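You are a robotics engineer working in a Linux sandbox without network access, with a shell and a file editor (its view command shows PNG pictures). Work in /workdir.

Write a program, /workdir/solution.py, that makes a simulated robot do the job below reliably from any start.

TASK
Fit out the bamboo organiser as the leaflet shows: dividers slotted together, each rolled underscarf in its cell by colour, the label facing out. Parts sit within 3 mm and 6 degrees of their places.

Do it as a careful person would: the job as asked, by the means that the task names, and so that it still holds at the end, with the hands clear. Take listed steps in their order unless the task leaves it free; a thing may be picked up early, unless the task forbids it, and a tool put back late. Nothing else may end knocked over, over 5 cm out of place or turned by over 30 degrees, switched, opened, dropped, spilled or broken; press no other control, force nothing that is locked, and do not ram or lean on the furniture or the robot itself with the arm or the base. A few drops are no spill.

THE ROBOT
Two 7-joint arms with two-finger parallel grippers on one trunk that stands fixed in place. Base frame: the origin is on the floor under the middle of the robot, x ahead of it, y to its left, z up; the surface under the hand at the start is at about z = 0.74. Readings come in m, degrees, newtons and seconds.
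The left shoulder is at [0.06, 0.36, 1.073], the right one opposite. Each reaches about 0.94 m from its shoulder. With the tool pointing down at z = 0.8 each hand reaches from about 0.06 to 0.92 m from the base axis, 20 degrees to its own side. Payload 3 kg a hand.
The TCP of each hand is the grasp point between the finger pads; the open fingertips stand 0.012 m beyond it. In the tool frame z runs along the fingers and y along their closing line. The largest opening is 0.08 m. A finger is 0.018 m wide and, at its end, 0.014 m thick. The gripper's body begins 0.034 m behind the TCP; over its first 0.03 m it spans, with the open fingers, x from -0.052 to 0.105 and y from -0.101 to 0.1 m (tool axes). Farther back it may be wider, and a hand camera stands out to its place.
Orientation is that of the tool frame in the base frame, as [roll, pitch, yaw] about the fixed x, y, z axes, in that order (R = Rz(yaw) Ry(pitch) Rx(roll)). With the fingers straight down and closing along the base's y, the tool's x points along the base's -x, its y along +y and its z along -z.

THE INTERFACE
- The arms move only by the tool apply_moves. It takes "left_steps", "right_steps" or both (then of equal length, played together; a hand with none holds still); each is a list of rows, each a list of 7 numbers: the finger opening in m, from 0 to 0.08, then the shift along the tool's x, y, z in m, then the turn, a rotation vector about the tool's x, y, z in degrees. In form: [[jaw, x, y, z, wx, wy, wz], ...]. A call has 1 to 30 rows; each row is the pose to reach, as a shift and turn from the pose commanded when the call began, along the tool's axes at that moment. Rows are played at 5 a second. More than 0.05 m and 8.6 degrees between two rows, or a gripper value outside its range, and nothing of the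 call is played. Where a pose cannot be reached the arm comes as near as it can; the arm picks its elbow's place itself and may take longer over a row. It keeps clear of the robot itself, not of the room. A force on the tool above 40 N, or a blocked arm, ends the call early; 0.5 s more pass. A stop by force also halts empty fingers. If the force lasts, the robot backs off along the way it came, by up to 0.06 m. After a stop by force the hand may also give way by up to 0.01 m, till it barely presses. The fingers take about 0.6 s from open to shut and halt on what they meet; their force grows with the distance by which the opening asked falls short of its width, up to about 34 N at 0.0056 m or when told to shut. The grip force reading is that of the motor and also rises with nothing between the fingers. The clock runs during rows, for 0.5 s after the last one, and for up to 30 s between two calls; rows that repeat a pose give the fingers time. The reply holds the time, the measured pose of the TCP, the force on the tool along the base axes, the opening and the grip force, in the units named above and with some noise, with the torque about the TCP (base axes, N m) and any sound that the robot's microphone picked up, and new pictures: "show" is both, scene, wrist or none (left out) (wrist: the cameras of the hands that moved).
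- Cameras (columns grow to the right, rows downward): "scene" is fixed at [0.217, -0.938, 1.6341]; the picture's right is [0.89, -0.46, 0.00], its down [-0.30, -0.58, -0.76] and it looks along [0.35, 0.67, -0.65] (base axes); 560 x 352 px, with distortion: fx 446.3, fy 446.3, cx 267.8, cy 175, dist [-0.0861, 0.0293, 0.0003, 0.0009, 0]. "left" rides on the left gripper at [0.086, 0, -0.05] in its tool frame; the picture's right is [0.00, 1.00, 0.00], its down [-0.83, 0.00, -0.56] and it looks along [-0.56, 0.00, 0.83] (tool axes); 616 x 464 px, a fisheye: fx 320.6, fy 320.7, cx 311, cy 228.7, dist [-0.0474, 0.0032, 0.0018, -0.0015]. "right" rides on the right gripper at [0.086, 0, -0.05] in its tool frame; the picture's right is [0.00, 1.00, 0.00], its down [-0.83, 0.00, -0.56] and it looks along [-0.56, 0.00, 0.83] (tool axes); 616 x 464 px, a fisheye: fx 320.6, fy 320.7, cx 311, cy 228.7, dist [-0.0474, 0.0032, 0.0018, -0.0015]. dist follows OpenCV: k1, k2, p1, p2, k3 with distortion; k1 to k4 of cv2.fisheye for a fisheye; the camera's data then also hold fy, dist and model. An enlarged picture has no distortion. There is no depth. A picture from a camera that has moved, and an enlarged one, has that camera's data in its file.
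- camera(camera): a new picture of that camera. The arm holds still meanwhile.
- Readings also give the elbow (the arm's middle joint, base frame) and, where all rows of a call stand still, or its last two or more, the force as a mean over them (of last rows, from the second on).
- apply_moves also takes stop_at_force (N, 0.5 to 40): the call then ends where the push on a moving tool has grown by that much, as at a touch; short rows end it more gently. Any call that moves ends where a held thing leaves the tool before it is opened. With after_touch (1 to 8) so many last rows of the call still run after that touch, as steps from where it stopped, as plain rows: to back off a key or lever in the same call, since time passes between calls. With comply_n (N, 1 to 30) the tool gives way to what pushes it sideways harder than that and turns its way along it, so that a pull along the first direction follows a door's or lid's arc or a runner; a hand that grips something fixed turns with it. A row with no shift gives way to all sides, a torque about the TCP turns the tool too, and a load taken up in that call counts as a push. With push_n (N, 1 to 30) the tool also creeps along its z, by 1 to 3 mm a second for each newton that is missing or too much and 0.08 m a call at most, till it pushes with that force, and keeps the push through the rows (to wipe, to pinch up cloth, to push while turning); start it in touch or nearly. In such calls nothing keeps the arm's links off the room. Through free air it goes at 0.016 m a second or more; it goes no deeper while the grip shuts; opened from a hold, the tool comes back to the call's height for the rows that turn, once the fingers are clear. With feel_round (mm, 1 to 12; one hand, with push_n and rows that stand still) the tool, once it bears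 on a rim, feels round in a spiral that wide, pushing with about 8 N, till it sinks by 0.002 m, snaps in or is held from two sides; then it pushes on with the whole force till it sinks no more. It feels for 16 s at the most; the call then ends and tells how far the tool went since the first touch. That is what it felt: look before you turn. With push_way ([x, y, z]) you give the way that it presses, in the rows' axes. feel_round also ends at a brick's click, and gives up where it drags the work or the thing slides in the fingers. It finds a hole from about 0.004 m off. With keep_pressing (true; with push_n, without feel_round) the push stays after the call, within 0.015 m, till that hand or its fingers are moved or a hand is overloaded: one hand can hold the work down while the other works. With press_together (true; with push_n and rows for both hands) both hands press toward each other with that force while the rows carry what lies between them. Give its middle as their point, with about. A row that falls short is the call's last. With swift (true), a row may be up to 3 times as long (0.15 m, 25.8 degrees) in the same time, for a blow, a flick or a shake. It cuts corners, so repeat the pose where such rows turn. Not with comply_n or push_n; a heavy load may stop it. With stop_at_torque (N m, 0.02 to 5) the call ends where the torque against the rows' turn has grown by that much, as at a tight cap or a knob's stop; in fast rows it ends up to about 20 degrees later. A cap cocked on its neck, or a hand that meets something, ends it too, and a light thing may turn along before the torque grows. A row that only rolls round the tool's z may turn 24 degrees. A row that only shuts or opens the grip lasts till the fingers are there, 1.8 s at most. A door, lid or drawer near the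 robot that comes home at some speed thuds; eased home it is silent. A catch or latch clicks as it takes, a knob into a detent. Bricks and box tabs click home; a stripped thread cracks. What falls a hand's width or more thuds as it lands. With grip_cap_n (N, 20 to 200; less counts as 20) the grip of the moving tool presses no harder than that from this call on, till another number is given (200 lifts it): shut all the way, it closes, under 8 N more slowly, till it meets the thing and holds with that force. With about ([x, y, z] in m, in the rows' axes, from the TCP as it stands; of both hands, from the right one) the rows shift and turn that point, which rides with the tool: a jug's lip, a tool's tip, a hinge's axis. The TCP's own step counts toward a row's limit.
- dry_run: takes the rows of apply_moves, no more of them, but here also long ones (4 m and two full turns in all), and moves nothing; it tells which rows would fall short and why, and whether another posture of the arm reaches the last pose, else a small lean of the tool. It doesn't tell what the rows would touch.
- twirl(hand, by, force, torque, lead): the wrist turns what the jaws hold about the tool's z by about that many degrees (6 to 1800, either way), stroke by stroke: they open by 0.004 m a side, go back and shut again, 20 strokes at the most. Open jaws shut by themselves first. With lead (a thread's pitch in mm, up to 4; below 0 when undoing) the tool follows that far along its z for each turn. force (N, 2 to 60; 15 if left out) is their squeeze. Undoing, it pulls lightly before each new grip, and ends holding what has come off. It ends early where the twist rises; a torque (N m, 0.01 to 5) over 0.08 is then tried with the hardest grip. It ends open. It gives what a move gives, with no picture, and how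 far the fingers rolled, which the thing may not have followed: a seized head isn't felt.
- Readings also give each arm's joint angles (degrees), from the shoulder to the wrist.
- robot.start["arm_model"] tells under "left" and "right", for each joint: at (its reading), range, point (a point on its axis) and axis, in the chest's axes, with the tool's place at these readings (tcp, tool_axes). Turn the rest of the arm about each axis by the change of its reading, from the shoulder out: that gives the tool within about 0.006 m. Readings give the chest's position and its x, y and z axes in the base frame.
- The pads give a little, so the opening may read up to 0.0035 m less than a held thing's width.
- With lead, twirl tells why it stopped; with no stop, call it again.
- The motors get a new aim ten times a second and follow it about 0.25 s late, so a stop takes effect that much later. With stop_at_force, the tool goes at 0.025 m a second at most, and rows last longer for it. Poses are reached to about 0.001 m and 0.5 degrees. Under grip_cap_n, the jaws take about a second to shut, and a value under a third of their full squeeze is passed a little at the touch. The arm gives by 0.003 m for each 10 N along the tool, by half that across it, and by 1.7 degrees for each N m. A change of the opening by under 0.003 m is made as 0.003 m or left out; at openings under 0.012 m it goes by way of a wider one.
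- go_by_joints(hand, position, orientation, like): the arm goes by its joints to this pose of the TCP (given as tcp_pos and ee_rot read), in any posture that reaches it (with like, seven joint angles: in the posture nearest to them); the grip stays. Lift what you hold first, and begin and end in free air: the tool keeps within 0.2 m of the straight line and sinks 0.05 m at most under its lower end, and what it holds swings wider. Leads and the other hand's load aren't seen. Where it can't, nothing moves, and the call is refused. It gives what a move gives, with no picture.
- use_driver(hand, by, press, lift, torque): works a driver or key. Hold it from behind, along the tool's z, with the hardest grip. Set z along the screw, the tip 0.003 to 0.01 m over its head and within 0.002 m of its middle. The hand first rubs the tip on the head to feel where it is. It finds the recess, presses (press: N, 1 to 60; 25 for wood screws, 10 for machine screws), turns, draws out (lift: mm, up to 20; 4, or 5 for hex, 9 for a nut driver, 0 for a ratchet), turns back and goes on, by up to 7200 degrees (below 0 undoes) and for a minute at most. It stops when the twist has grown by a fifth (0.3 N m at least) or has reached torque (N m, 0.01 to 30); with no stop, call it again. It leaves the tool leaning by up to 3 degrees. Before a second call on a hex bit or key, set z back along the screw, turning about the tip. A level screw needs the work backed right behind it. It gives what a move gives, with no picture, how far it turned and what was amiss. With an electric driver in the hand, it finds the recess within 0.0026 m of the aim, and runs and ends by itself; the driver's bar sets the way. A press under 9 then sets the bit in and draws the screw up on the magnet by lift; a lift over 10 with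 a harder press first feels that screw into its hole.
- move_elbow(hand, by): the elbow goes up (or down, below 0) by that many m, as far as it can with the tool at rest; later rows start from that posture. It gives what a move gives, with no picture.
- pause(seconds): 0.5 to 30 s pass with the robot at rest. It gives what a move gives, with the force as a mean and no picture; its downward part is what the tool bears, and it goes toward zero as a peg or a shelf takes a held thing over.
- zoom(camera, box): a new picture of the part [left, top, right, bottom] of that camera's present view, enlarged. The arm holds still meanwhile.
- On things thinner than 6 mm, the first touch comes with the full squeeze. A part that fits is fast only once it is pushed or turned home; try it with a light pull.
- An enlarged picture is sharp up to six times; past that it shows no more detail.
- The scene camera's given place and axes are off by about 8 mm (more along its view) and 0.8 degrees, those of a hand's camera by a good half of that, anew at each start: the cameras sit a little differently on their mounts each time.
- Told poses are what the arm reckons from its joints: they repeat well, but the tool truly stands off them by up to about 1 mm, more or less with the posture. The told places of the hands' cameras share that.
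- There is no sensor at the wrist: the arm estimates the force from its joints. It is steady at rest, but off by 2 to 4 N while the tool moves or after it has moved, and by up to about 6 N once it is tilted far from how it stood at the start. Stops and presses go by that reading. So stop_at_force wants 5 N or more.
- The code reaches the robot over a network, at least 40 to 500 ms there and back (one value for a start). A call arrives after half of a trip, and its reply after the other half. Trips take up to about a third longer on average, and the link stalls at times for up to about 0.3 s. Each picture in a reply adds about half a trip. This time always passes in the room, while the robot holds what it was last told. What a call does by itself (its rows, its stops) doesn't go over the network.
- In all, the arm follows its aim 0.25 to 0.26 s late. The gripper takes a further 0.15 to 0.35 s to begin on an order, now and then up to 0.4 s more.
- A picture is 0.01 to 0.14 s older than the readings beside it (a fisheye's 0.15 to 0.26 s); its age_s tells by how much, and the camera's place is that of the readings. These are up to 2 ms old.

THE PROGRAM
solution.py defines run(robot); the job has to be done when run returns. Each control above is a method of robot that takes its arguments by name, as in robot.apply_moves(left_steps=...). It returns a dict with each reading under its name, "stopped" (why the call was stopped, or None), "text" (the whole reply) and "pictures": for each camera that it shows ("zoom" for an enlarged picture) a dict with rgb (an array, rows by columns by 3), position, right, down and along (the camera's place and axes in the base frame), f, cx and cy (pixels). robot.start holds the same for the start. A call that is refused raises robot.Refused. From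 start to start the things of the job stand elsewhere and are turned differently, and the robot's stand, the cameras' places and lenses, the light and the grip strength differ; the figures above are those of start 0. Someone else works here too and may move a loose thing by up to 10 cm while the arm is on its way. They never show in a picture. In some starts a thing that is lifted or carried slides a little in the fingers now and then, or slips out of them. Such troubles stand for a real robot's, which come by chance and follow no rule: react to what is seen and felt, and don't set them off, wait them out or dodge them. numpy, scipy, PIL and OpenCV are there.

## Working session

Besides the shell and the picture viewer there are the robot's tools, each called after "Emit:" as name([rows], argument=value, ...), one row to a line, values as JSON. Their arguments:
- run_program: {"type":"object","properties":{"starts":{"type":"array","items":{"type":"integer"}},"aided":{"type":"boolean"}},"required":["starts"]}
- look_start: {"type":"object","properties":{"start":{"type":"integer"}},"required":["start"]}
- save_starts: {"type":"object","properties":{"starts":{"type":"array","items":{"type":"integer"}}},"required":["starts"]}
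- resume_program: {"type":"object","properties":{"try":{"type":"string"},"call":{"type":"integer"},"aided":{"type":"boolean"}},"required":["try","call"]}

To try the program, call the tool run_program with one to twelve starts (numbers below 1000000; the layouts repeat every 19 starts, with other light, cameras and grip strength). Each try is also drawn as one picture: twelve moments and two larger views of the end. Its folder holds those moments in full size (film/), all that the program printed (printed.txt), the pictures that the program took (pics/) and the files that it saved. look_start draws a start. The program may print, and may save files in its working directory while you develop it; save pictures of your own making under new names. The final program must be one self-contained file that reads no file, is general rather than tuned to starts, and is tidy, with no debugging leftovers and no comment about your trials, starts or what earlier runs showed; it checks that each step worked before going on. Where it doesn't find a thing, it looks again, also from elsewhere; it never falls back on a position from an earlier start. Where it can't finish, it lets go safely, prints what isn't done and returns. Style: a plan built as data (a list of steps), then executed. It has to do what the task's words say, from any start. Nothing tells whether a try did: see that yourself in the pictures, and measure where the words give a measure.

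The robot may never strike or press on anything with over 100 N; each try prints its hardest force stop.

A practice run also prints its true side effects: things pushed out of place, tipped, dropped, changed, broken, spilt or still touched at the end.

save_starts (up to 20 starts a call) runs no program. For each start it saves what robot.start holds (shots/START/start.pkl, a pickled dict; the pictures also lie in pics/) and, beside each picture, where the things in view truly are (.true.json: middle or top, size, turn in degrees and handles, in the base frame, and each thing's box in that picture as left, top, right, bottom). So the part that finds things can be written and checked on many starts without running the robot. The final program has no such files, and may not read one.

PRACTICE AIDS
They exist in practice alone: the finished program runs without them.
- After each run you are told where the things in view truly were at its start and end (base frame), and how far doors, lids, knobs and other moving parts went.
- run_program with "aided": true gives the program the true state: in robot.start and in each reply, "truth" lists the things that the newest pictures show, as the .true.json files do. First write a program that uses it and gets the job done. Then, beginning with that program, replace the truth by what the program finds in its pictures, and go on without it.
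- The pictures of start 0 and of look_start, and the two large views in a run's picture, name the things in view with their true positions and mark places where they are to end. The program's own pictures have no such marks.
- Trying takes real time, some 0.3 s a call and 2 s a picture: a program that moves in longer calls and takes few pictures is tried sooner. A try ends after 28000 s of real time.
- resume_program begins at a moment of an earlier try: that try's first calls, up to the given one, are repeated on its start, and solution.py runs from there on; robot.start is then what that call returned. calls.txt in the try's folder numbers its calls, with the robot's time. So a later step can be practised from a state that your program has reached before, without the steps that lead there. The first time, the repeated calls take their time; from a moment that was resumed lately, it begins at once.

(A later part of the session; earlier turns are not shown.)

View /workdir/pics/m_scene0.png

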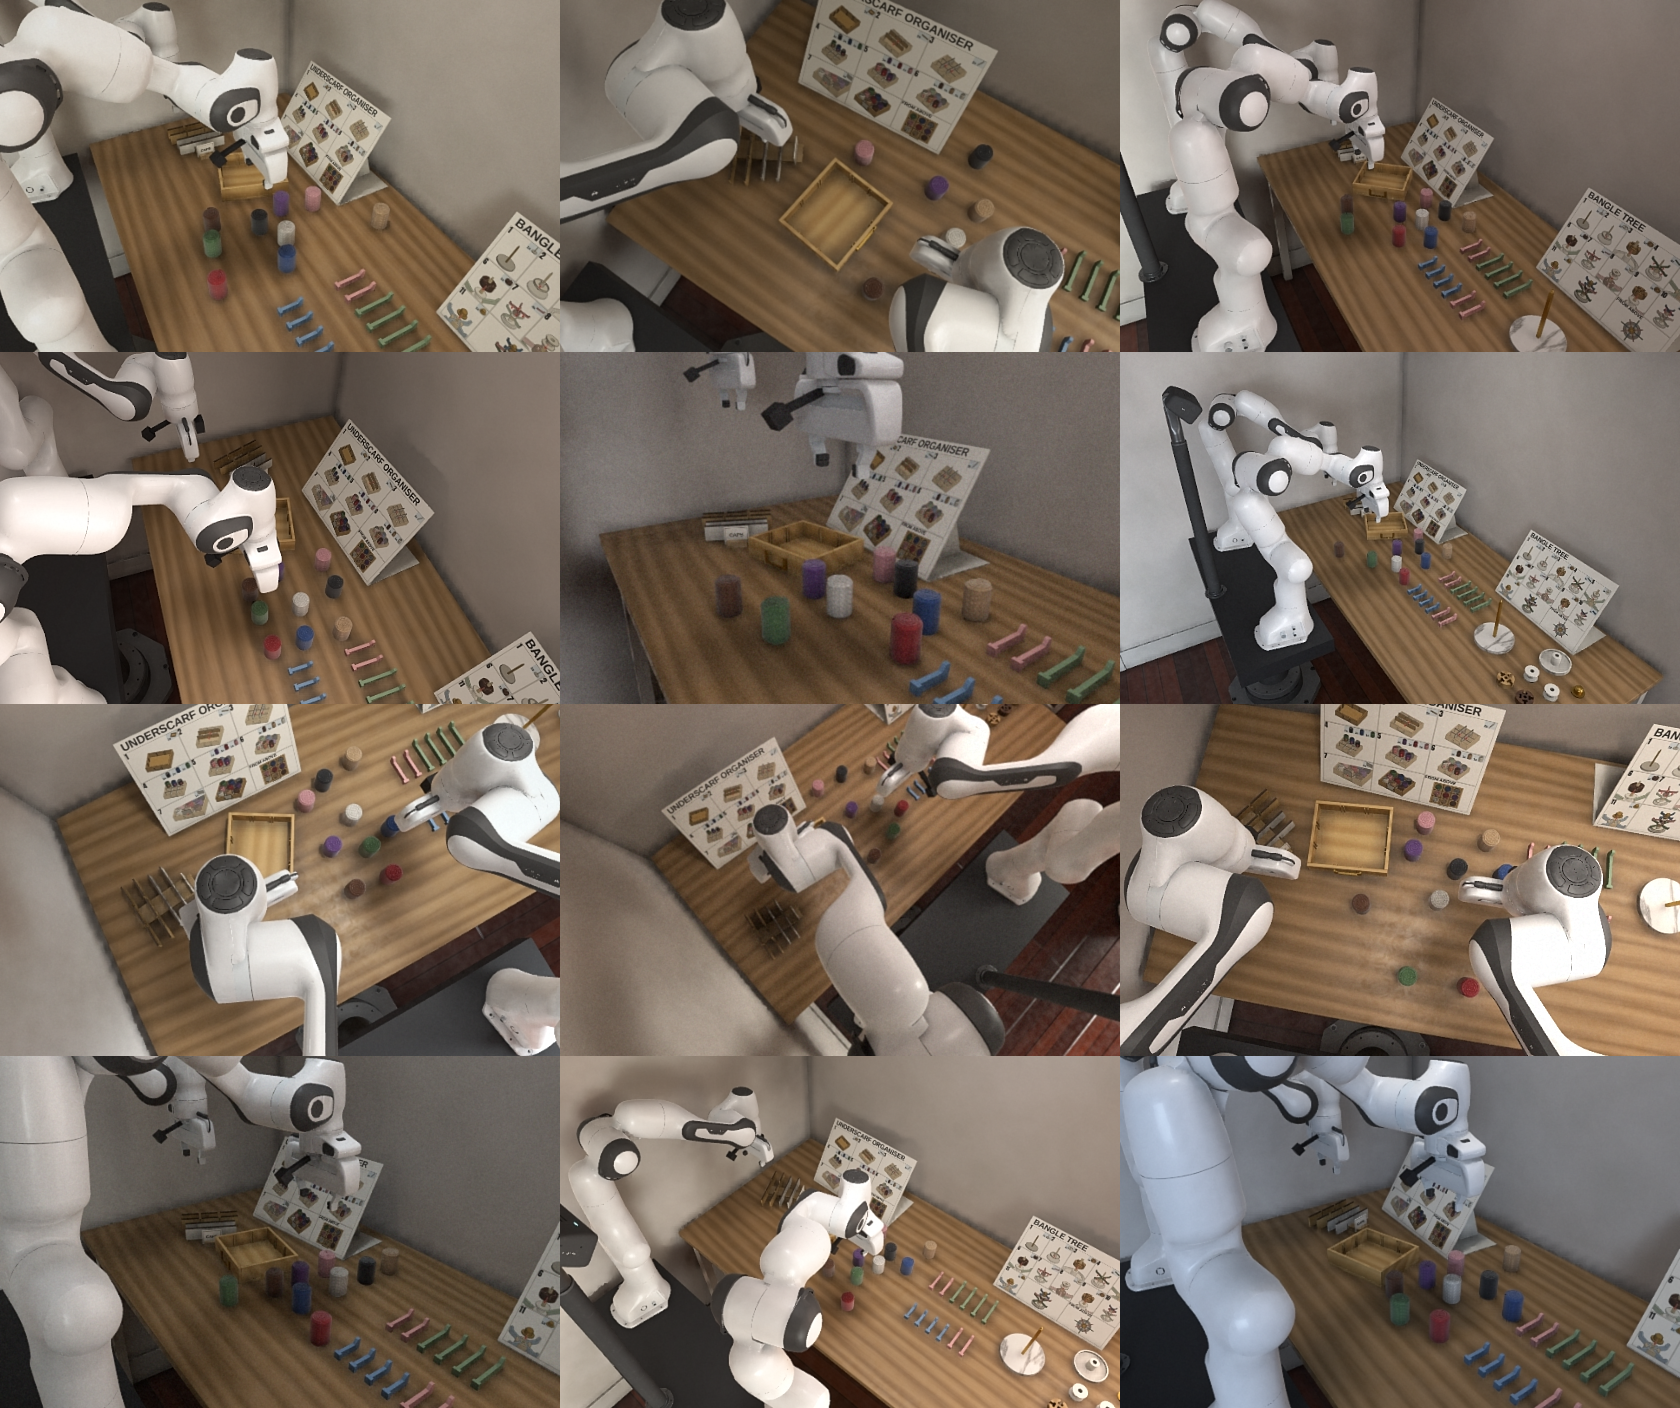

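```bash
cd /workdir; mkdir -p dev; cat > dev/base.py <<'E'
import numpy as np, cv2, pickle
from scipy.spatial.transform import Rotation as Rot
from PIL import Image

def down(yaw=0.0, pitch=0.0):
    """tool pointing down, yaw about base z (deg), pitch>0 tips the fingers away from camera side"""
    return Rot.from_euler('z', yaw, degrees=True).as_matrix() @ Rot.from_euler('y', -pitch, degrees=True).as_matrix() @ np.diag([-1., 1., -1.])

class Arm:
    def __init__(s, robot, side):
        s.robot, s.side = robot, side
        st = robot.start
        s.p = np.array(st[side + '_tcp_pos'], float)
        s.R = Rot.from_euler('xyz', st[side + '_ee_rot'], degrees=True).as_matrix()
        s.jaw = st[side + '_width']
        s.last = st
    def go(s, p=None, R=None, jaw=None, step=0.04, ang=8.0, hold=0, **kw):
        p = s.p if p is None else np.array(p, float)
        R = s.R if R is None else R
        jaw = s.jaw if jaw is None else jaw
        while True:
            d = s.R.T @ (p - s.p)
            w = Rot.from_matrix(s.R.T @ R).as_rotvec(degrees=True)
            n = max(1, int(np.ceil(max(np.linalg.norm(d) / step, np.linalg.norm(w) / ang))))
            m = min(n, 30 - hold)
            rows = [[jaw, *(d * k / n), *(w * k / n)] for k in range(1, m + 1)]
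            rows += [rows[-1]] * hold
            r = s.robot.apply_moves(**{s.side + '_steps': [[float(x) for x in row] for row in rows]}, **kw)
            s.last = r; s.jaw = jaw
            s.p = s.p + s.R @ (d * m / n)
            s.R = s.R @ Rot.from_rotvec(w * m / n, degrees=True).as_matrix()
            if r['stopped']:
                print('STOPPED', r['stopped'])
                s.p = np.array(r[s.side + '_tcp_pos']); s.R = Rot.from_euler('xyz', r[s.side + '_ee_rot'], degrees=True).as_matrix()
                return r
            if m == n: return r
    def look(s):
        return s.robot.camera(camera=s.side)['pictures'][s.side]
E
cat > dev/exp1.py <<'E'
def run(robot):
    L, R = Arm(robot, 'left'), Arm(robot, 'right')
    R.go([0.5,-0.35,1.05])
    r=L.go([0.74,0.07,0.98], down(0,25), hold=2)
    print(r['text'])
    L.look()
    r=robot.zoom(camera='left', box=[108,60,508,360])
    print(r['text']); print({k:v for k,v in r['pictures']['zoom'].items() if k!='rgb'}, r['pictures']['zoom']['rgb'].shape)
    r=L.go([0.68,0.07,0.90], down(0,-15), hold=2)
    L.look()
    robot.zoom(camera='left', box=[108,60,508,360])
    r=L.go([0.57,0.26,0.86], down(90,15), hold=2)
    print(r['text'])
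    L.look()
    robot.zoom(camera='left', box=[108,60,508,360])
    r=L.go([0.57,0.33,0.92], down(0,-20), hold=2)
    L.look()
    robot.zoom(camera='left', box=[108,60,508,360])
E
cat dev/base.py dev/exp1.py > solution.py
```

```text
(no output)
```

Emit:
run_program(starts=[0], aided=true)

```text
start 0: the program ran to its end; ended at 15 s after 13 calls; force stops 0; side effects: none; picture: runs/002_start0/film.png
truly, at the start (base frame, m): bamboo organiser middle [0.65, 0.07, 0.765], turned 163.0 degrees; long divider middle [0.574, 0.408, 0.765], turned -3.0 degrees; short divider middle [0.57, 0.332, 0.765], turned -3.0 degrees; long divider middle [0.572, 0.37, 0.765], turned -3.0 degrees; short divider middle [0.568, 0.294, 0.765], turned -3.0 degrees; label card middle [0.566, 0.256, 0.768], turned -3.0 degrees; rolled underscarf middle [0.617, -0.222, 0.774], turned 69.0 degrees; rolled underscarf middle [0.884, -0.284, 0.774], turned -144.0 degrees; rolled underscarf middle [0.457, -0.083, 0.774], turned -155.0 degrees; rolled underscarf middle [0.754, -0.133, 0.774], turned -22.0 degrees; rolled underscarf middle [0.39, -0.292, 0.774], turned 158.0 degrees; rolled underscarf middle [0.663, -0.108, 0.774], turned -28.0 degrees; rolled underscarf middle [0.427, -0.163, 0.774], turned -180.0 degrees; rolled underscarf middle [0.577, -0.298, 0.774], turned 164.0 degrees; rolled underscarf middle [0.574, -0.147, 0.774], turned 79.0 degrees; divider rack middle [0.57, 0.332, 0.748], turned -93.0 degrees
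truly, at the end (base frame, m): bamboo organiser middle [0.65, 0.07, 0.765], turned 163.0 degrees; long divider middle [0.574, 0.408, 0.765], turned -3.0 degrees; short divider middle [0.57, 0.332, 0.765], turned -3.0 degrees; long divider middle [0.572, 0.37, 0.765], turned -3.0 degrees; short divider middle [0.568, 0.294, 0.765], turned -3.0 degrees; label card middle [0.566, 0.256, 0.768], turned -3.0 degrees; rolled underscarf middle [0.617, -0.222, 0.774], turned 69.0 degrees; rolled underscarf middle [0.884, -0.284, 0.774], turned -144.0 degrees; rolled underscarf middle [0.457, -0.083, 0.774], turned -155.0 degrees; rolled underscarf middle [0.754, -0.133, 0.774], turned -22.0 degrees; rolled underscarf middle [0.39, -0.292, 0.774], turned 158.0 degrees; rolled underscarf middle [0.663, -0.108, 0.774], turned -28.0 degrees; rolled underscarf middle [0.427, -0.163, 0.774], turned -180.0 degrees; rolled underscarf middle [0.577, -0.298, 0.774], turned 164.0 degrees; rolled underscarf middle [0.574, -0.147, 0.774], turned 79.0 degrees; divider rack middle [0.57, 0.332, 0.748], turned -93.0 degrees
clock: 4.1
left_tcp_pos: [0.7406, 0.0697, 0.9799]
left_ee_rot: [179.9, 24.9, -179.9]
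left_force: [-1.5, -1.2, -1.3]
left_mean force: [-0.68, -0.35, -1.35]
left_ft_torque: [0.26, -0.11, 0.26]
left_width: 0.08
left_gripper_force: 0.1
left_joint angles: [18.9, 29.5, 5.6, 98.0, -24.3, 31.8, 41.8]
left_elbow: [0.272, 0.2791, 1.308]
right_tcp_pos: [0.4998, -0.35, 1.05]
right_ee_rot: [180.0, 0.1, -179.9]
right_force: [-0.6, -0.2, -1.0]
right_mean force: [-1.2, -0.4, -1.06]
right_ft_torque: [0.15, 0.0, -0.02]
right_width: 0.08
right_gripper_force: 0.1
right_joint angles: [4.1, -17.2, -2.7, 140.6, -1.0, 56.5, 2.0]
right_elbow: [0.0451, -0.3649, 1.3989]
left joints allow a turn about the tool's z of: [270.0, -120.0]
chest position: [0.0, -0.0, 1.0731]
chest axes: [[1.0, 0.0, 0.0], [0.0, 1.0, 0.0], [0.0, 0.0, 1.0]]
1.12 times; it has an f, cx and cy of its own
{'position': array([0.6403, 0.0693, 0.9889]), 'right': array([-0.002 ,  1.    ,  0.0012]), 'down': array([5.131e-01, 1.000e-04, 8.583e-01]), 'along': array([ 0.8583,  0.0024, -0.5131]), 'f': 359.1, 'cx': 314.6, 'cy': 343.1, 'age_s': 0.169} (616, 616, 3)
clock: 10.5
left_tcp_pos: [0.5699, 0.2599, 0.8603]
left_ee_rot: [179.9, 15.1, -89.9]
left_force: [2.9, -0.6, 1.2]
left_mean force: [2.09, -0.11, 0.53]
left_ft_torque: [0.11, 0.18, 0.13]
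left_width: 0.08
left_gripper_force: 0.1
left_joint angles: [25.9, 17.4, -11.9, 130.4, -18.1, 37.8, 119.4]
left_elbow: [0.222, 0.3, 1.3499]
right_tcp_pos: [0.4998, -0.35, 1.05]
right_ee_rot: [180.0, 0.1, -179.9]
right_force: [-2.5, -0.3, -0.3]
right_mean force: [-2.28, -0.41, -0.12]
right_ft_torque: [0.16, -0.11, 0.07]
right_width: 0.08
right_gripper_force: 0.1
right_joint angles: [4.1, -17.2, -2.7, 140.6, -1.0, 56.5, 2.0]
right_elbow: [0.0451, -0.3649, 1.3989]
left joints allow a turn about the tool's z of: [340.0, 0.0]
chest position: [0.0, 0.0001, 1.0731]
chest axes: [[1.0, 0.0, 0.0], [0.0, 1.0, 0.0], [0.0, 0.0, 1.0]]
```

```bash
cd /workdir; ls -R runs/002_start0 | head -60; cat runs/002_start0/calls.txt
```

```text
runs/002_start0:
calls.txt
film
film.png
pics
printed.txt
solution.py

runs/002_start0/film:
00_0s.png
01_0s.png
02_7s.png
03_7s.png
04_7s.png
05_7s.png
06_14s.png
07_14s.png
08_14s.png
09_14s.png
10_15s.png
11_15s.png

runs/002_start0/pics:
000_left.json
000_left.png
000_right.json
000_right.png
000_scene.json
000_scene.png
003_left.json
003_left.png
004_zoom.json
004_zoom.png
007_left.json
007_left.png
008_zoom.json
008_zoom.png
010_left.json
010_left.png
011_zoom.json
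011_zoom.png
014_left.json
014_left.png
015_zoom.json
015_zoom.png
1 1.4 s apply_moves
2 4.1 s apply_moves
3 4.2 s camera
4 4.5 s zoom
5 6.6 s apply_moves
6 6.8 s camera
7 7.0 s zoom
8 10.5 s apply_moves
9 10.7 s camera
10 10.9 s zoom
11 14.4 s apply_moves
12 14.5 s camera
13 14.9 s zoom
```

View /workdir/runs/002_start0/pics/003_left.png

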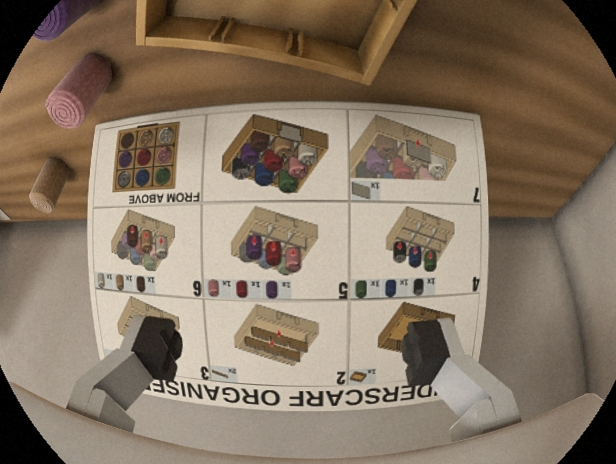

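View /workdir/runs/002_start0/pics/004_zoom.png

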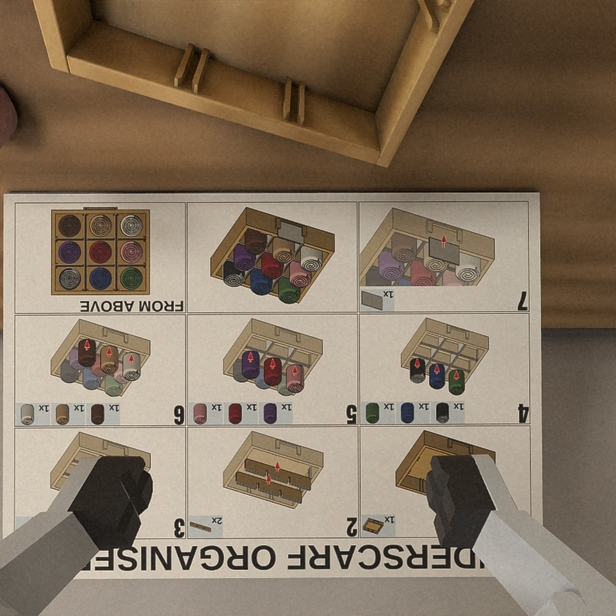

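View /workdir/runs/002_start0/pics/007_left.png

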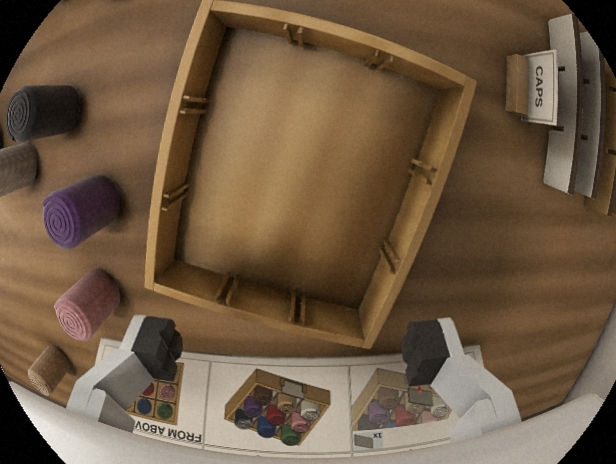

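View /workdir/runs/002_start0/pics/010_left.png

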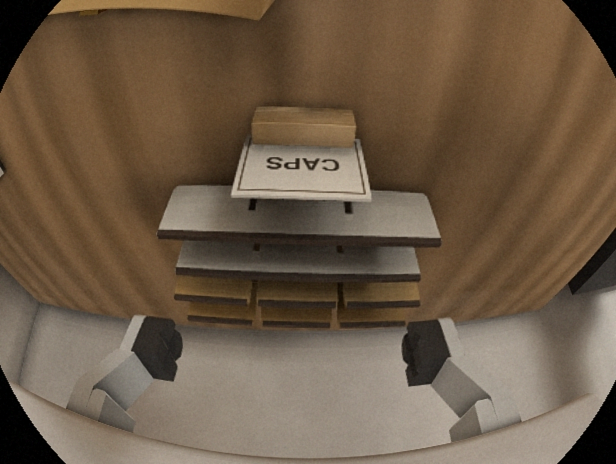

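View /workdir/runs/002_start0/pics/014_left.png

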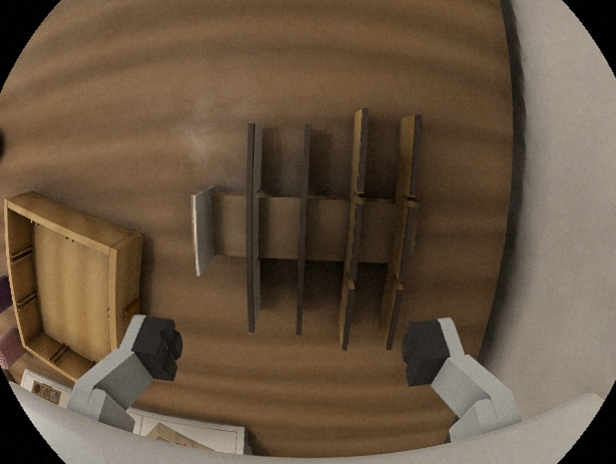

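View /workdir/runs/002_start0/film.png

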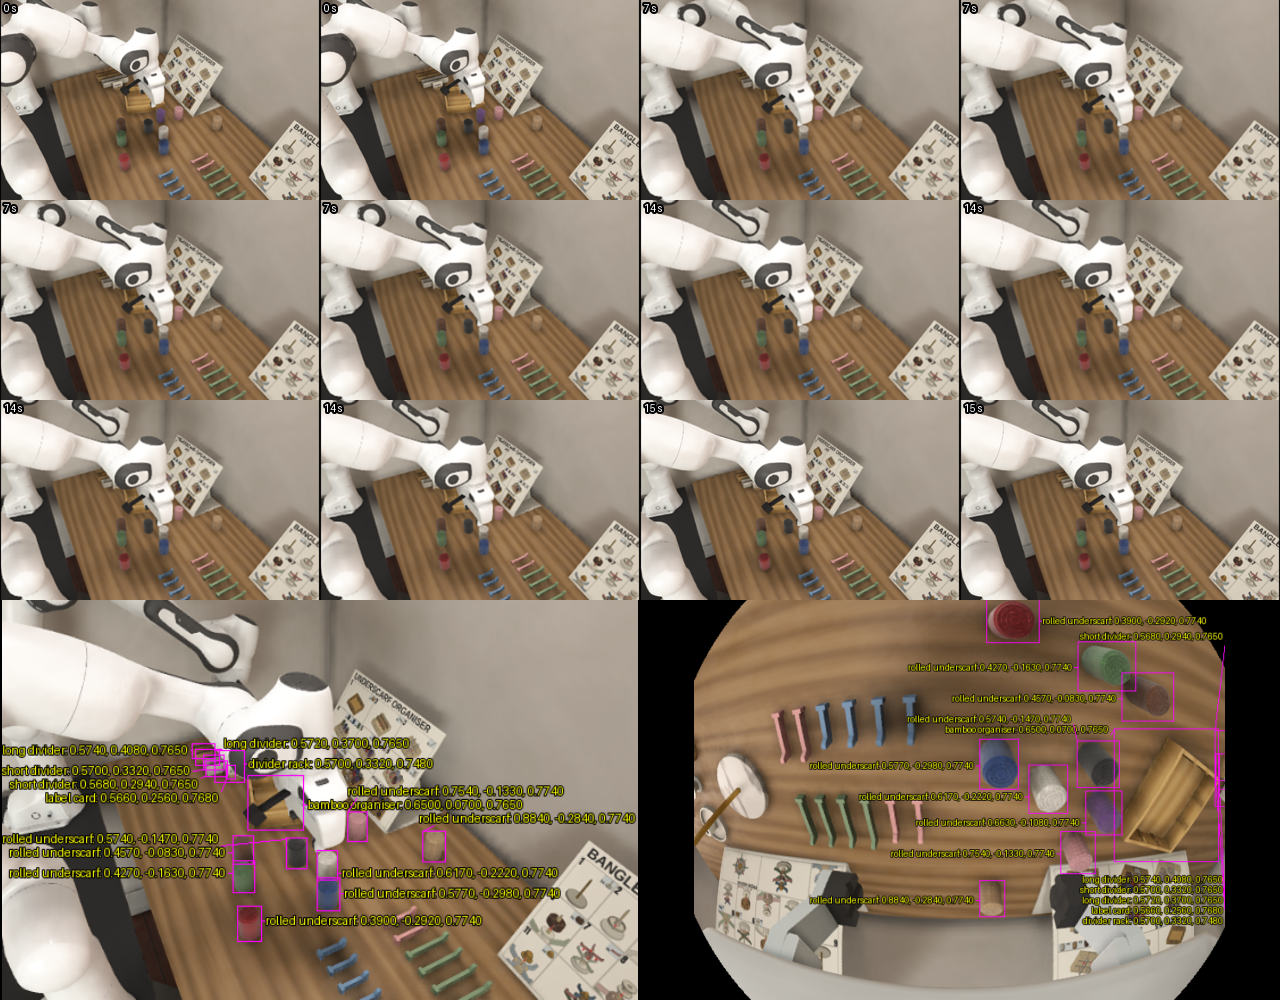

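```bash
cd /workdir; cat > dev/exp2.py <<'E'
def run(robot):
    L, R = Arm(robot, 'left'), Arm(robot, 'right')
    R.go([0.5,-0.35,1.05])
    r=L.go([0.74,0.07,1.03], down(0,25), hold=2)
    L.look()
    r=L.go([0.74,0.07,0.98], down(0,25), hold=2)
    for box in ([90,105,210,205],[205,100,350,205],[345,105,485,205],[90,200,210,300],[205,200,350,300],[345,200,485,300],[205,290,350,390]):
        r=robot.zoom(camera='left', box=box)
    r=L.go([0.72,0.07,1.08], down(0,40), hold=2)
    L.look()
    # holder side
    r=L.go([0.65,0.10,0.95], down(0,0), hold=2)
    r=L.go([0.675,0.13,0.86], down(-107,0), hold=2)
    print(r['text'])
    L.look()
    robot.zoom(camera='left', box=[208,100,408,300])
    r=L.go([0.675,0.13,0.86], down(-17,-25), hold=2)
    L.look()
    robot.zoom(camera='left', box=[208,100,408,300])
    print(r.get('truth'))
E
cat dev/base.py dev/exp2.py > solution.py
```

```text
(no output)
```

Emit:
run_program(starts=[0], aided=true)

```text
start 0: the program ran to its end; ended at 20 s after 20 calls; force stops 0; side effects: none; picture: runs/003_start0/film.png
truly, at the start (base frame, m): bamboo organiser middle [0.65, 0.07, 0.765], turned 163.0 degrees; long divider middle [0.574, 0.408, 0.765], turned -3.0 degrees; short divider middle [0.57, 0.332, 0.765], turned -3.0 degrees; long divider middle [0.572, 0.37, 0.765], turned -3.0 degrees; short divider middle [0.568, 0.294, 0.765], turned -3.0 degrees; label card middle [0.566, 0.256, 0.768], turned -3.0 degrees; rolled underscarf middle [0.617, -0.222, 0.774], turned 69.0 degrees; rolled underscarf middle [0.884, -0.284, 0.774], turned -144.0 degrees; rolled underscarf middle [0.457, -0.083, 0.774], turned -155.0 degrees; rolled underscarf middle [0.754, -0.133, 0.774], turned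 -22.0 degrees; rolled underscarf middle [0.39, -0.292, 0.774], turned 158.0 degrees; rolled underscarf middle [0.663, -0.108, 0.774], turned -28.0 degrees; rolled underscarf middle [0.427, -0.163, 0.774], turned -180.0 degrees; rolled underscarf middle [0.577, -0.298, 0.774], turned 164.0 degrees; rolled underscarf middle [0.574, -0.147, 0.774], turned 79.0 degrees; divider rack middle [0.57, 0.332, 0.748], turned -93.0 degrees
truly, at the end (base frame, m): bamboo organiser middle [0.65, 0.07, 0.765], turned 163.0 degrees; long divider middle [0.574, 0.408, 0.765], turned -3.0 degrees; short divider middle [0.57, 0.332, 0.765], turned -3.0 degrees; long divider middle [0.572, 0.37, 0.765], turned -3.0 degrees; short divider middle [0.568, 0.294, 0.765], turned -3.0 degrees; label card middle [0.566, 0.256, 0.768], turned -3.0 degrees; rolled underscarf middle [0.617, -0.222, 0.774], turned 69.0 degrees; rolled underscarf middle [0.884, -0.284, 0.774], turned -144.0 degrees; rolled underscarf middle [0.457, -0.083, 0.774], turned -155.0 degrees; rolled underscarf middle [0.754, -0.133, 0.774], turned -22.0 degrees; rolled underscarf middle [0.39, -0.292, 0.774], turned 158.0 degrees; rolled underscarf middle [0.663, -0.108, 0.774], turned -28.0 degrees; rolled underscarf middle [0.427, -0.163, 0.774], turned -180.0 degrees; rolled underscarf middle [0.577, -0.298, 0.774], turned 164.0 degrees; rolled underscarf middle [0.574, -0.147, 0.774], turned 79.0 degrees; organiser leaflet middle [0.919, 0.045, 0.873], turned -90.0 degrees
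turn about the tool's z of: [150.0, -230.0]
chest position: [0.0, 0.0001, 1.0731]
chest axes: [[1.0, 0.0, 0.0], [0.0, 1.0, 0.0], [0.0, 0.0, 1.0]]
[{'name': 'bamboo organiser', 'centre': [0.65, 0.07, 0.765], 'size': [0.204, 0.182, 0.05], 'yaw': 163.0, 'tilt': 0, 'foot_top_z': [0.74, 0.79]}, {'name': 'long divider', 'centre': [0.574, 0.408, 0.765], 'size': [0.187, 0.004, 0.04], 'yaw': -3.0, 'tilt': 0, 'foot_top_z': [0.745, 0.785]}, {'name': 'short divider', 'centre': [0.57, 0.332, 0.765], 'size': [0.16, 0.004, 0.04], 'yaw': -3.0, 'tilt': 0, 'foot_top_z': [0.745, 0.785]}, {'name': 'long divider', 'centre': [0.572, 0.37, 0.765], 'size': [0.187, 0.004, 0.04], 'yaw': -3.0, 'tilt': 0, 'foot_top_z': [0.745, 0.785]}, {'name': 'short divider', 'centre': [0.568, 0.294, 0.765], 'size': [0.16, 0.004, 0.04], 'yaw': -3.0, 'tilt': 0, 'foot_top_z': [0.745, 0.785]}, {'name': 'label card', 'centre': [0.566, 0.256, 0.768], 'size': [0.06, 0.002, 0.046], 'yaw': -3.0, 'tilt': 0, 'foot_top_z': [0.745, 0.791]}, {'name': 'rolled underscarf', 'centre': [0.617, -0.222, 0.774], 'size': [0.046, 0.045, 0.068], 'yaw': 69.0, 'tilt': 0, 'foot_top_z': [0.74, 0.808]}, {'name': 'rolled underscarf', 'centre': [0.884, -0.284, 0.774], 'size': [0.046, 0.045, 0.068], 'yaw': -144.0, 'tilt': 0, 'foot_top_z': [0.74, 0.808]}, {'name': 'rolled underscarf', 'centre': [0.457, -0.083, 0.774], 'size': [0.046, 0.045, 0.068], 'yaw': -155.0, 'tilt': 0, 'foot_top_z': [0.74, 0.808]}, {'name': 'rolled underscarf', 'centre': [0.754, -0.133, 0.774], 'size': [0.046, 0.045, 0.068], 'yaw': -22.0, 'tilt': 0, 'foot_top_z': [0.74, 0.808]}, {'name': 'rolled underscarf', 'centre': [0.39, -0.292, 0.774], 'size': [0.046, 0.045, 0.068], 'yaw': 158.0, 'tilt': 0, 'foot_top_z': [0.74, 0.808]}, {'name': 'rolled underscarf', 'centre': [0.663, -0.108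, 0.774], 'size': [0.046, 0.045, 0.068], 'yaw': -28.0, 'tilt': 0, 'foot_top_z': [0.74, 0.808]}, {'name': 'rolled underscarf', 'centre': [0.427, -0.163, 0.774], 'size': [0.046, 0.045, 0.068], 'yaw': -180.0, 'tilt': 0, 'foot_top_z': [0.74, 0.808]}, {'name': 'rolled underscarf', 'centre': [0.577, -0.298, 0.774], 'size': [0.046, 0.045, 0.068], 'yaw': 164.0, 'tilt': 0, 'foot_top_z': [0.74, 0.808]}, {'name': 'rolled underscarf', 'centre': [0.574, -0.147, 0.774], 'size': [0.046, 0.045, 0.068], 'yaw': 79.0, 'tilt': 0, 'foot_top_z': [0.74, 0.808]}, {'name': 'organiser leaflet', 'centre': [0.919, 0.045, 0.873], 'size': [0.42, 0.193, 0.265], 'yaw': -90.0, 'tilt': 0, 'foot_top_z': [0.74, 1.005]}]
```

```bash
cd /workdir; cat > dev/mont.py <<'E'
import sys
from PIL import Image, ImageDraw
def mont(files,out,cols=3,rot=0,size=None,label=True):
    ims=[Image.open(f).convert('RGB').rotate(rot) for f in files]
    if size: ims=[i.resize((size,int(i.height*size/i.width)),Image.LANCZOS) for i in ims]
    w=max(i.width for i in ims);h=max(i.height for i in ims)
    M=Image.new('RGB',(w*cols,h*((len(ims)+cols-1)//cols)))
    for k,i in enumerate(ims):
        if label: ImageDraw.Draw(i).text((3,3),'/'.join(files[k].split('/')[-3::2]),fill=(255,255,0))
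        M.paste(i,((k%cols)*w,(k//cols)*h))
    M.save(out)
if __name__=='__main__':
    mont(sys.argv[5:],sys.argv[1],int(sys.argv[2]),int(sys.argv[3]),int(sys.argv[4]))
E
ls runs/003_start0/pics/*.png; python3 dev/mont.py pics/a.png 3 180 500 $(ls runs/003_start0/pics/*zoom.png | head -7);  python3 dev/mont.py pics/b.png 2 0 0 $(ls runs/003_start0/pics/*.png | tail -4)
```

```text
runs/003_start0/pics/000_left.png
runs/003_start0/pics/000_right.png
runs/003_start0/pics/000_scene.png
runs/003_start0/pics/003_left.png
runs/003_start0/pics/006_zoom.png
runs/003_start0/pics/007_zoom.png
runs/003_start0/pics/008_zoom.png
runs/003_start0/pics/009_zoom.png
runs/003_start0/pics/010_zoom.png
runs/003_start0/pics/011_zoom.png
runs/003_start0/pics/012_zoom.png
runs/003_start0/pics/014_left.png
runs/003_start0/pics/018_left.png
runs/003_start0/pics/019_zoom.png
runs/003_start0/pics/022_left.png
runs/003_start0/pics/023_zoom.png
```

View /workdir/pics/a.png

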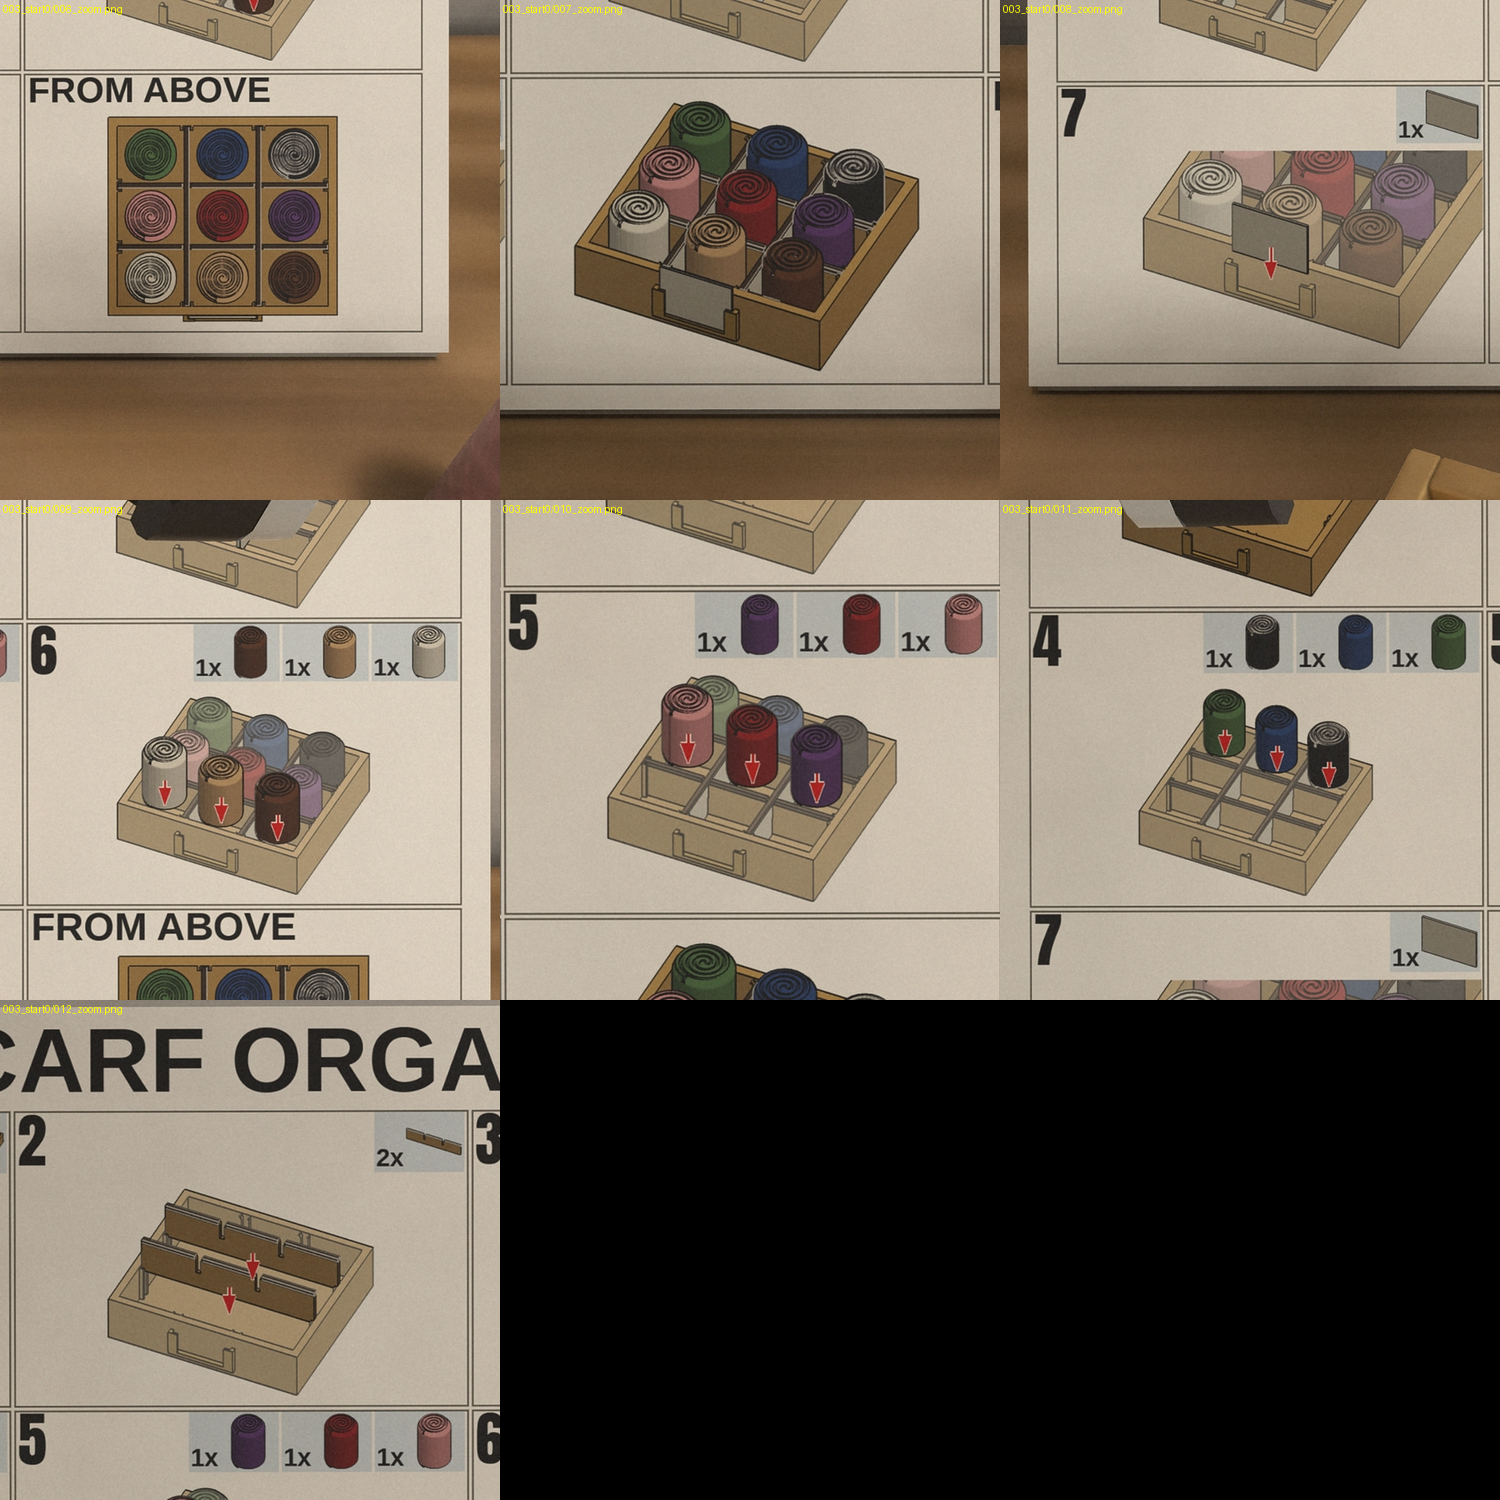

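View /workdir/pics/b.png

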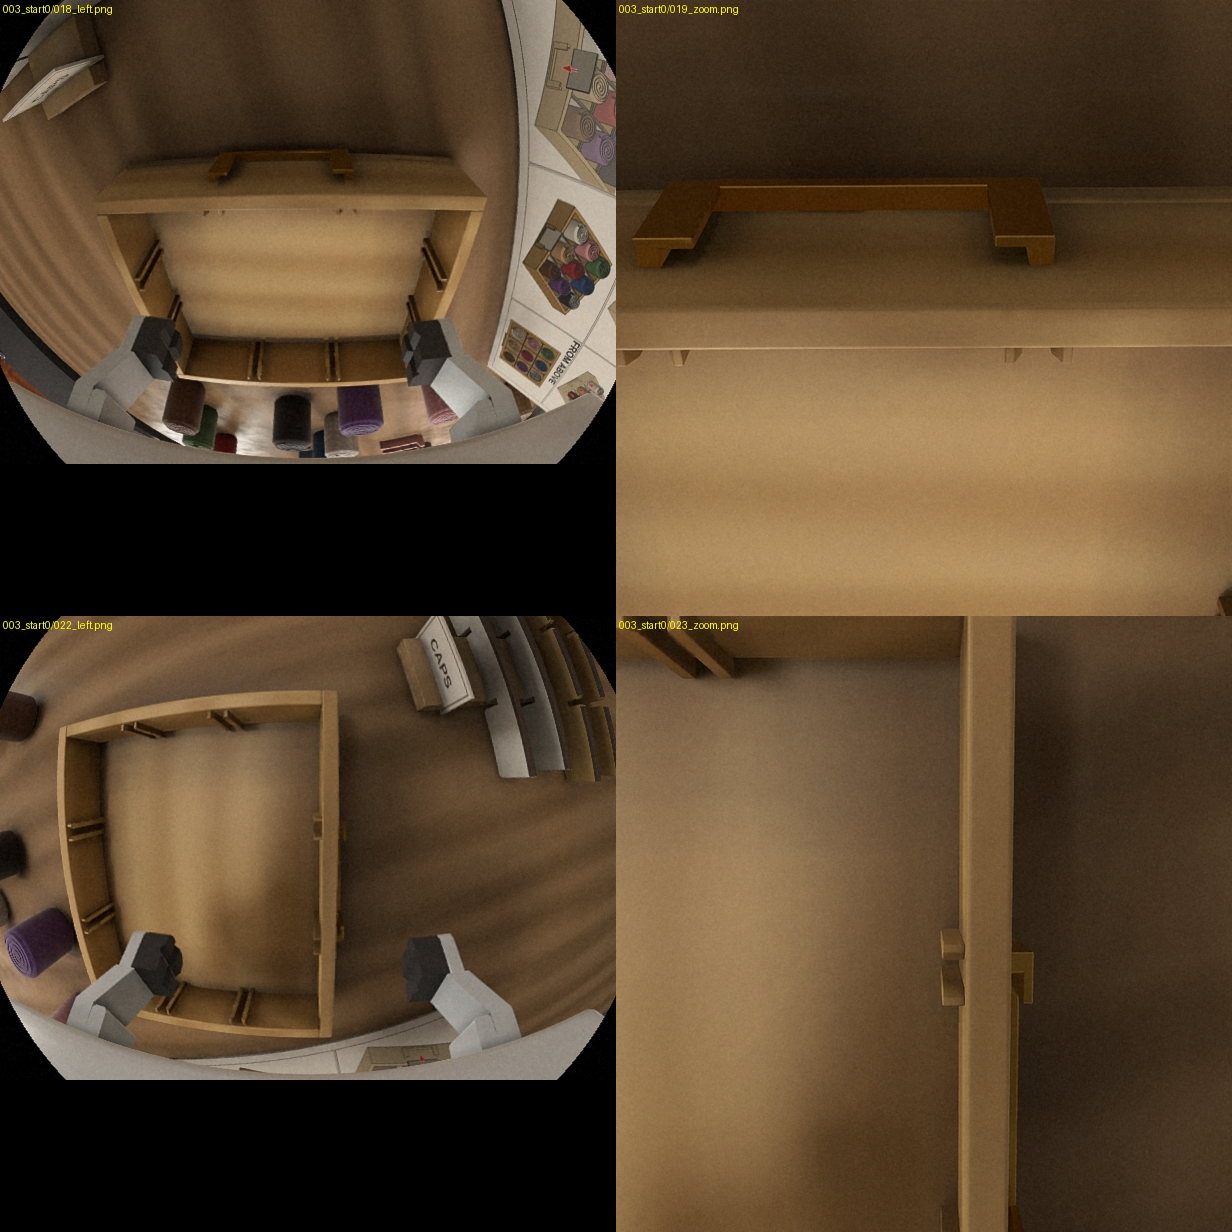

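```bash
cd /workdir; cat > dev/exp3.py <<'E'
def project(pic,P):
    d=np.asarray(P,float)-pic['position']; x,y,z=d@pic['right'],d@pic['down'],d@pic['along']
    r=np.hypot(x,y); th=np.arctan2(r,z); k=pic['dist']
    s=th*(1+k[0]*th**2+k[1]*th**4+k[2]*th**6+k[3]*th**8)/r
    return pic['cx']+pic['f']*x*s, pic['cy']+pic['fy']*y*s
def run(robot):
    L, R = Arm(robot, 'left'), Arm(robot, 'right')
    R.go([0.5,-0.35,1.05])
    shots=[]
    yaw=163
    Rb=Rot.from_euler('z',yaw,degrees=True).as_matrix(); c=np.array([0.65,0.07,0.74])+Rb@[0,0.0025,0]
    B=lambda *p: c+Rb@np.array(p)/1000
    def shot(targets=(),half=55):
        r=robot.camera(camera='left'); pic=r['pictures']['left']
        rd={k:v for k,v in L.last.items() if k not in('pictures',)}
        shots.append(dict(pic=pic,rd=rd,cmd=(L.p.copy(),L.R.copy())))
        for t in targets:
            u,v=project(pic,t)
            box=[int(max(0,u-half)),int(max(0,v-half)),int(min(616,u+half)),int(min(464,v+half))]
            z=robot.zoom(camera='left',box=box)['pictures']['zoom']
            shots.append(dict(pic=z,rd=rd,box=box))
    def cam_at(p,Rm):
        return L.go(np.array(p)-Rm@[0.086,0,-0.05],Rm,hold=2)
    L.go([0.62,0.07,0.97])
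    for y in (-107,-17,73,163):
        cam_at(B(0,0,190),down(y,-25)); shot()
    cam_at(B(0,-80,200),down(73,-15))
    L.go(B(0,0,200),down(-17,0))
    # over guides
    cam_at(B(85,27.5,135),down(-17,-15)); shot([B(92,27.5,45)])
    cam_at(B(30,27.5,125),down(-17+180,0)); shot([B(92,27.5,40),B(92,27.5,15)])
    cam_at(B(32,20,125),down(73,0)); shot([B(32,-78,40)])
    L.go(B(0,-60,200),down(-17,0))
    cam_at(B(30,-92,125),down(-17,-15)); shot([B(30,-90,40),B(-30,-90,40)])
    cam_at(B(0,-160,150),down(-107,0)); shot([B(0,-90,30)],80)
    cam_at(B(0,-100,140),down(-107,-15)); shot([B(0,-90,30),B(30,-90,36),B(-30,-90,36)],70)
    L.go(B(0,-60,200),down(-17,0))
    # rack
    Rr=Rot.from_euler('z',-3,degrees=True).as_matrix()
    K=lambda *p: np.array([0.570,0.332,0.74])+Rr@np.array(p)/1000
    for y in (-3,87,-93):
        cam_at(K(0,0,190),down(y,-25)); shot()
    cam_at(K(0,200,130),down(-93,10)); shot([K(0,76,30),K(32,76,30),K(90,76,25),K(0,-76,45)])
    cam_at(K(0,20,140),down(-93,0)); shot([K(0,-76,35)],90)
    L.go(K(0,0,200),down(0,0))
    cam_at(K(0,-170,130),down(87,10)); shot([K(0,-76,30),K(28,-38,20),K(75,-38,25)],70)
    cam_at(K(-160,-38,130),down(-3,5)); shot([K(-25,-76,20),K(-80,-38,25)],60)
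    L.go(K(0,0,200),down(0,0))
    pickle.dump(shots,open('shots.pkl','wb'))
E
cat dev/base.py dev/exp3.py > solution.py
```

```text
(no output)
```

Emit:
run_program(starts=[0])

```text
start 0: the program ran to its end; ended at 79 s after 62 calls; force stops 0; side effects: none; picture: runs/004_start0/film.png
truly, at the start (base frame, m): bamboo organiser middle [0.65, 0.07, 0.765], turned 163.0 degrees; long divider middle [0.574, 0.408, 0.765], turned -3.0 degrees; short divider middle [0.57, 0.332, 0.765], turned -3.0 degrees; long divider middle [0.572, 0.37, 0.765], turned -3.0 degrees; short divider middle [0.568, 0.294, 0.765], turned -3.0 degrees; label card middle [0.566, 0.256, 0.768], turned -3.0 degrees; rolled underscarf middle [0.617, -0.222, 0.774], turned 69.0 degrees; rolled underscarf middle [0.884, -0.284, 0.774], turned -144.0 degrees; rolled underscarf middle [0.457, -0.083, 0.774], turned -155.0 degrees; rolled underscarf middle [0.754, -0.133, 0.774], turned -22.0 degrees; rolled underscarf middle [0.39, -0.292, 0.774], turned 158.0 degrees; rolled underscarf middle [0.663, -0.108, 0.774], turned -28.0 degrees; rolled underscarf middle [0.427, -0.163, 0.774], turned -180.0 degrees; rolled underscarf middle [0.577, -0.298, 0.774], turned 164.0 degrees; rolled underscarf middle [0.574, -0.147, 0.774], turned 79.0 degrees; divider rack middle [0.57, 0.332, 0.748], turned -93.0 degrees
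truly, at the end (base frame, m): bamboo organiser middle [0.65, 0.07, 0.765], turned 163.0 degrees; long divider middle [0.574, 0.408, 0.765], turned -3.0 degrees; short divider middle [0.57, 0.332, 0.765], turned -3.0 degrees; long divider middle [0.572, 0.37, 0.765], turned -3.0 degrees; short divider middle [0.568, 0.294, 0.765], turned -3.0 degrees; label card middle [0.566, 0.256, 0.768], turned -3.0 degrees; rolled underscarf middle [0.617, -0.222, 0.774], turned 69.0 degrees; rolled underscarf middle [0.884, -0.284, 0.774], turned -144.0 degrees; rolled underscarf middle [0.457, -0.083, 0.774], turned -155.0 degrees; rolled underscarf middle [0.754, -0.133, 0.774], turned -22.0 degrees; rolled underscarf middle [0.39, -0.292, 0.774], turned 158.0 degrees; rolled underscarf middle [0.663, -0.108, 0.774], turned -28.0 degrees; rolled underscarf middle [0.427, -0.163, 0.774], turned -180.0 degrees; rolled underscarf middle [0.577, -0.298, 0.774], turned 164.0 degrees; rolled underscarf middle [0.574, -0.147, 0.774], turned 79.0 degrees; divider rack middle [0.57, 0.332, 0.748], turned -93.0 degrees
STOPPED stopped in row 10 (left hand): the arm was blocked; the commanded pose is now the measured one
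STOPPED stopped in row 2 (left hand): the arm was blocked; the commanded pose is now the measured one
STOPPED stopped in row 2 (left hand): the arm was blocked; the commanded pose is now the measured one
STOPPED stopped in row 6 (left hand): the arm was blocked (forearm on something outside); the commanded pose is now the measured one
STOPPED stopped in row 3 (left hand): the arm was blocked; the commanded pose is now the measured one
STOPPED stopped in row 3 (left hand): the arm was blocked (forearm on something outside); the commanded pose is now the measured one
STOPPED stopped in row 3 (left hand): the arm was blocked (forearm on something outside); the commanded pose is now the measured one
STOPPED stopped in row 2 (left hand): the arm was blocked; the commanded pose is now the measured one
```

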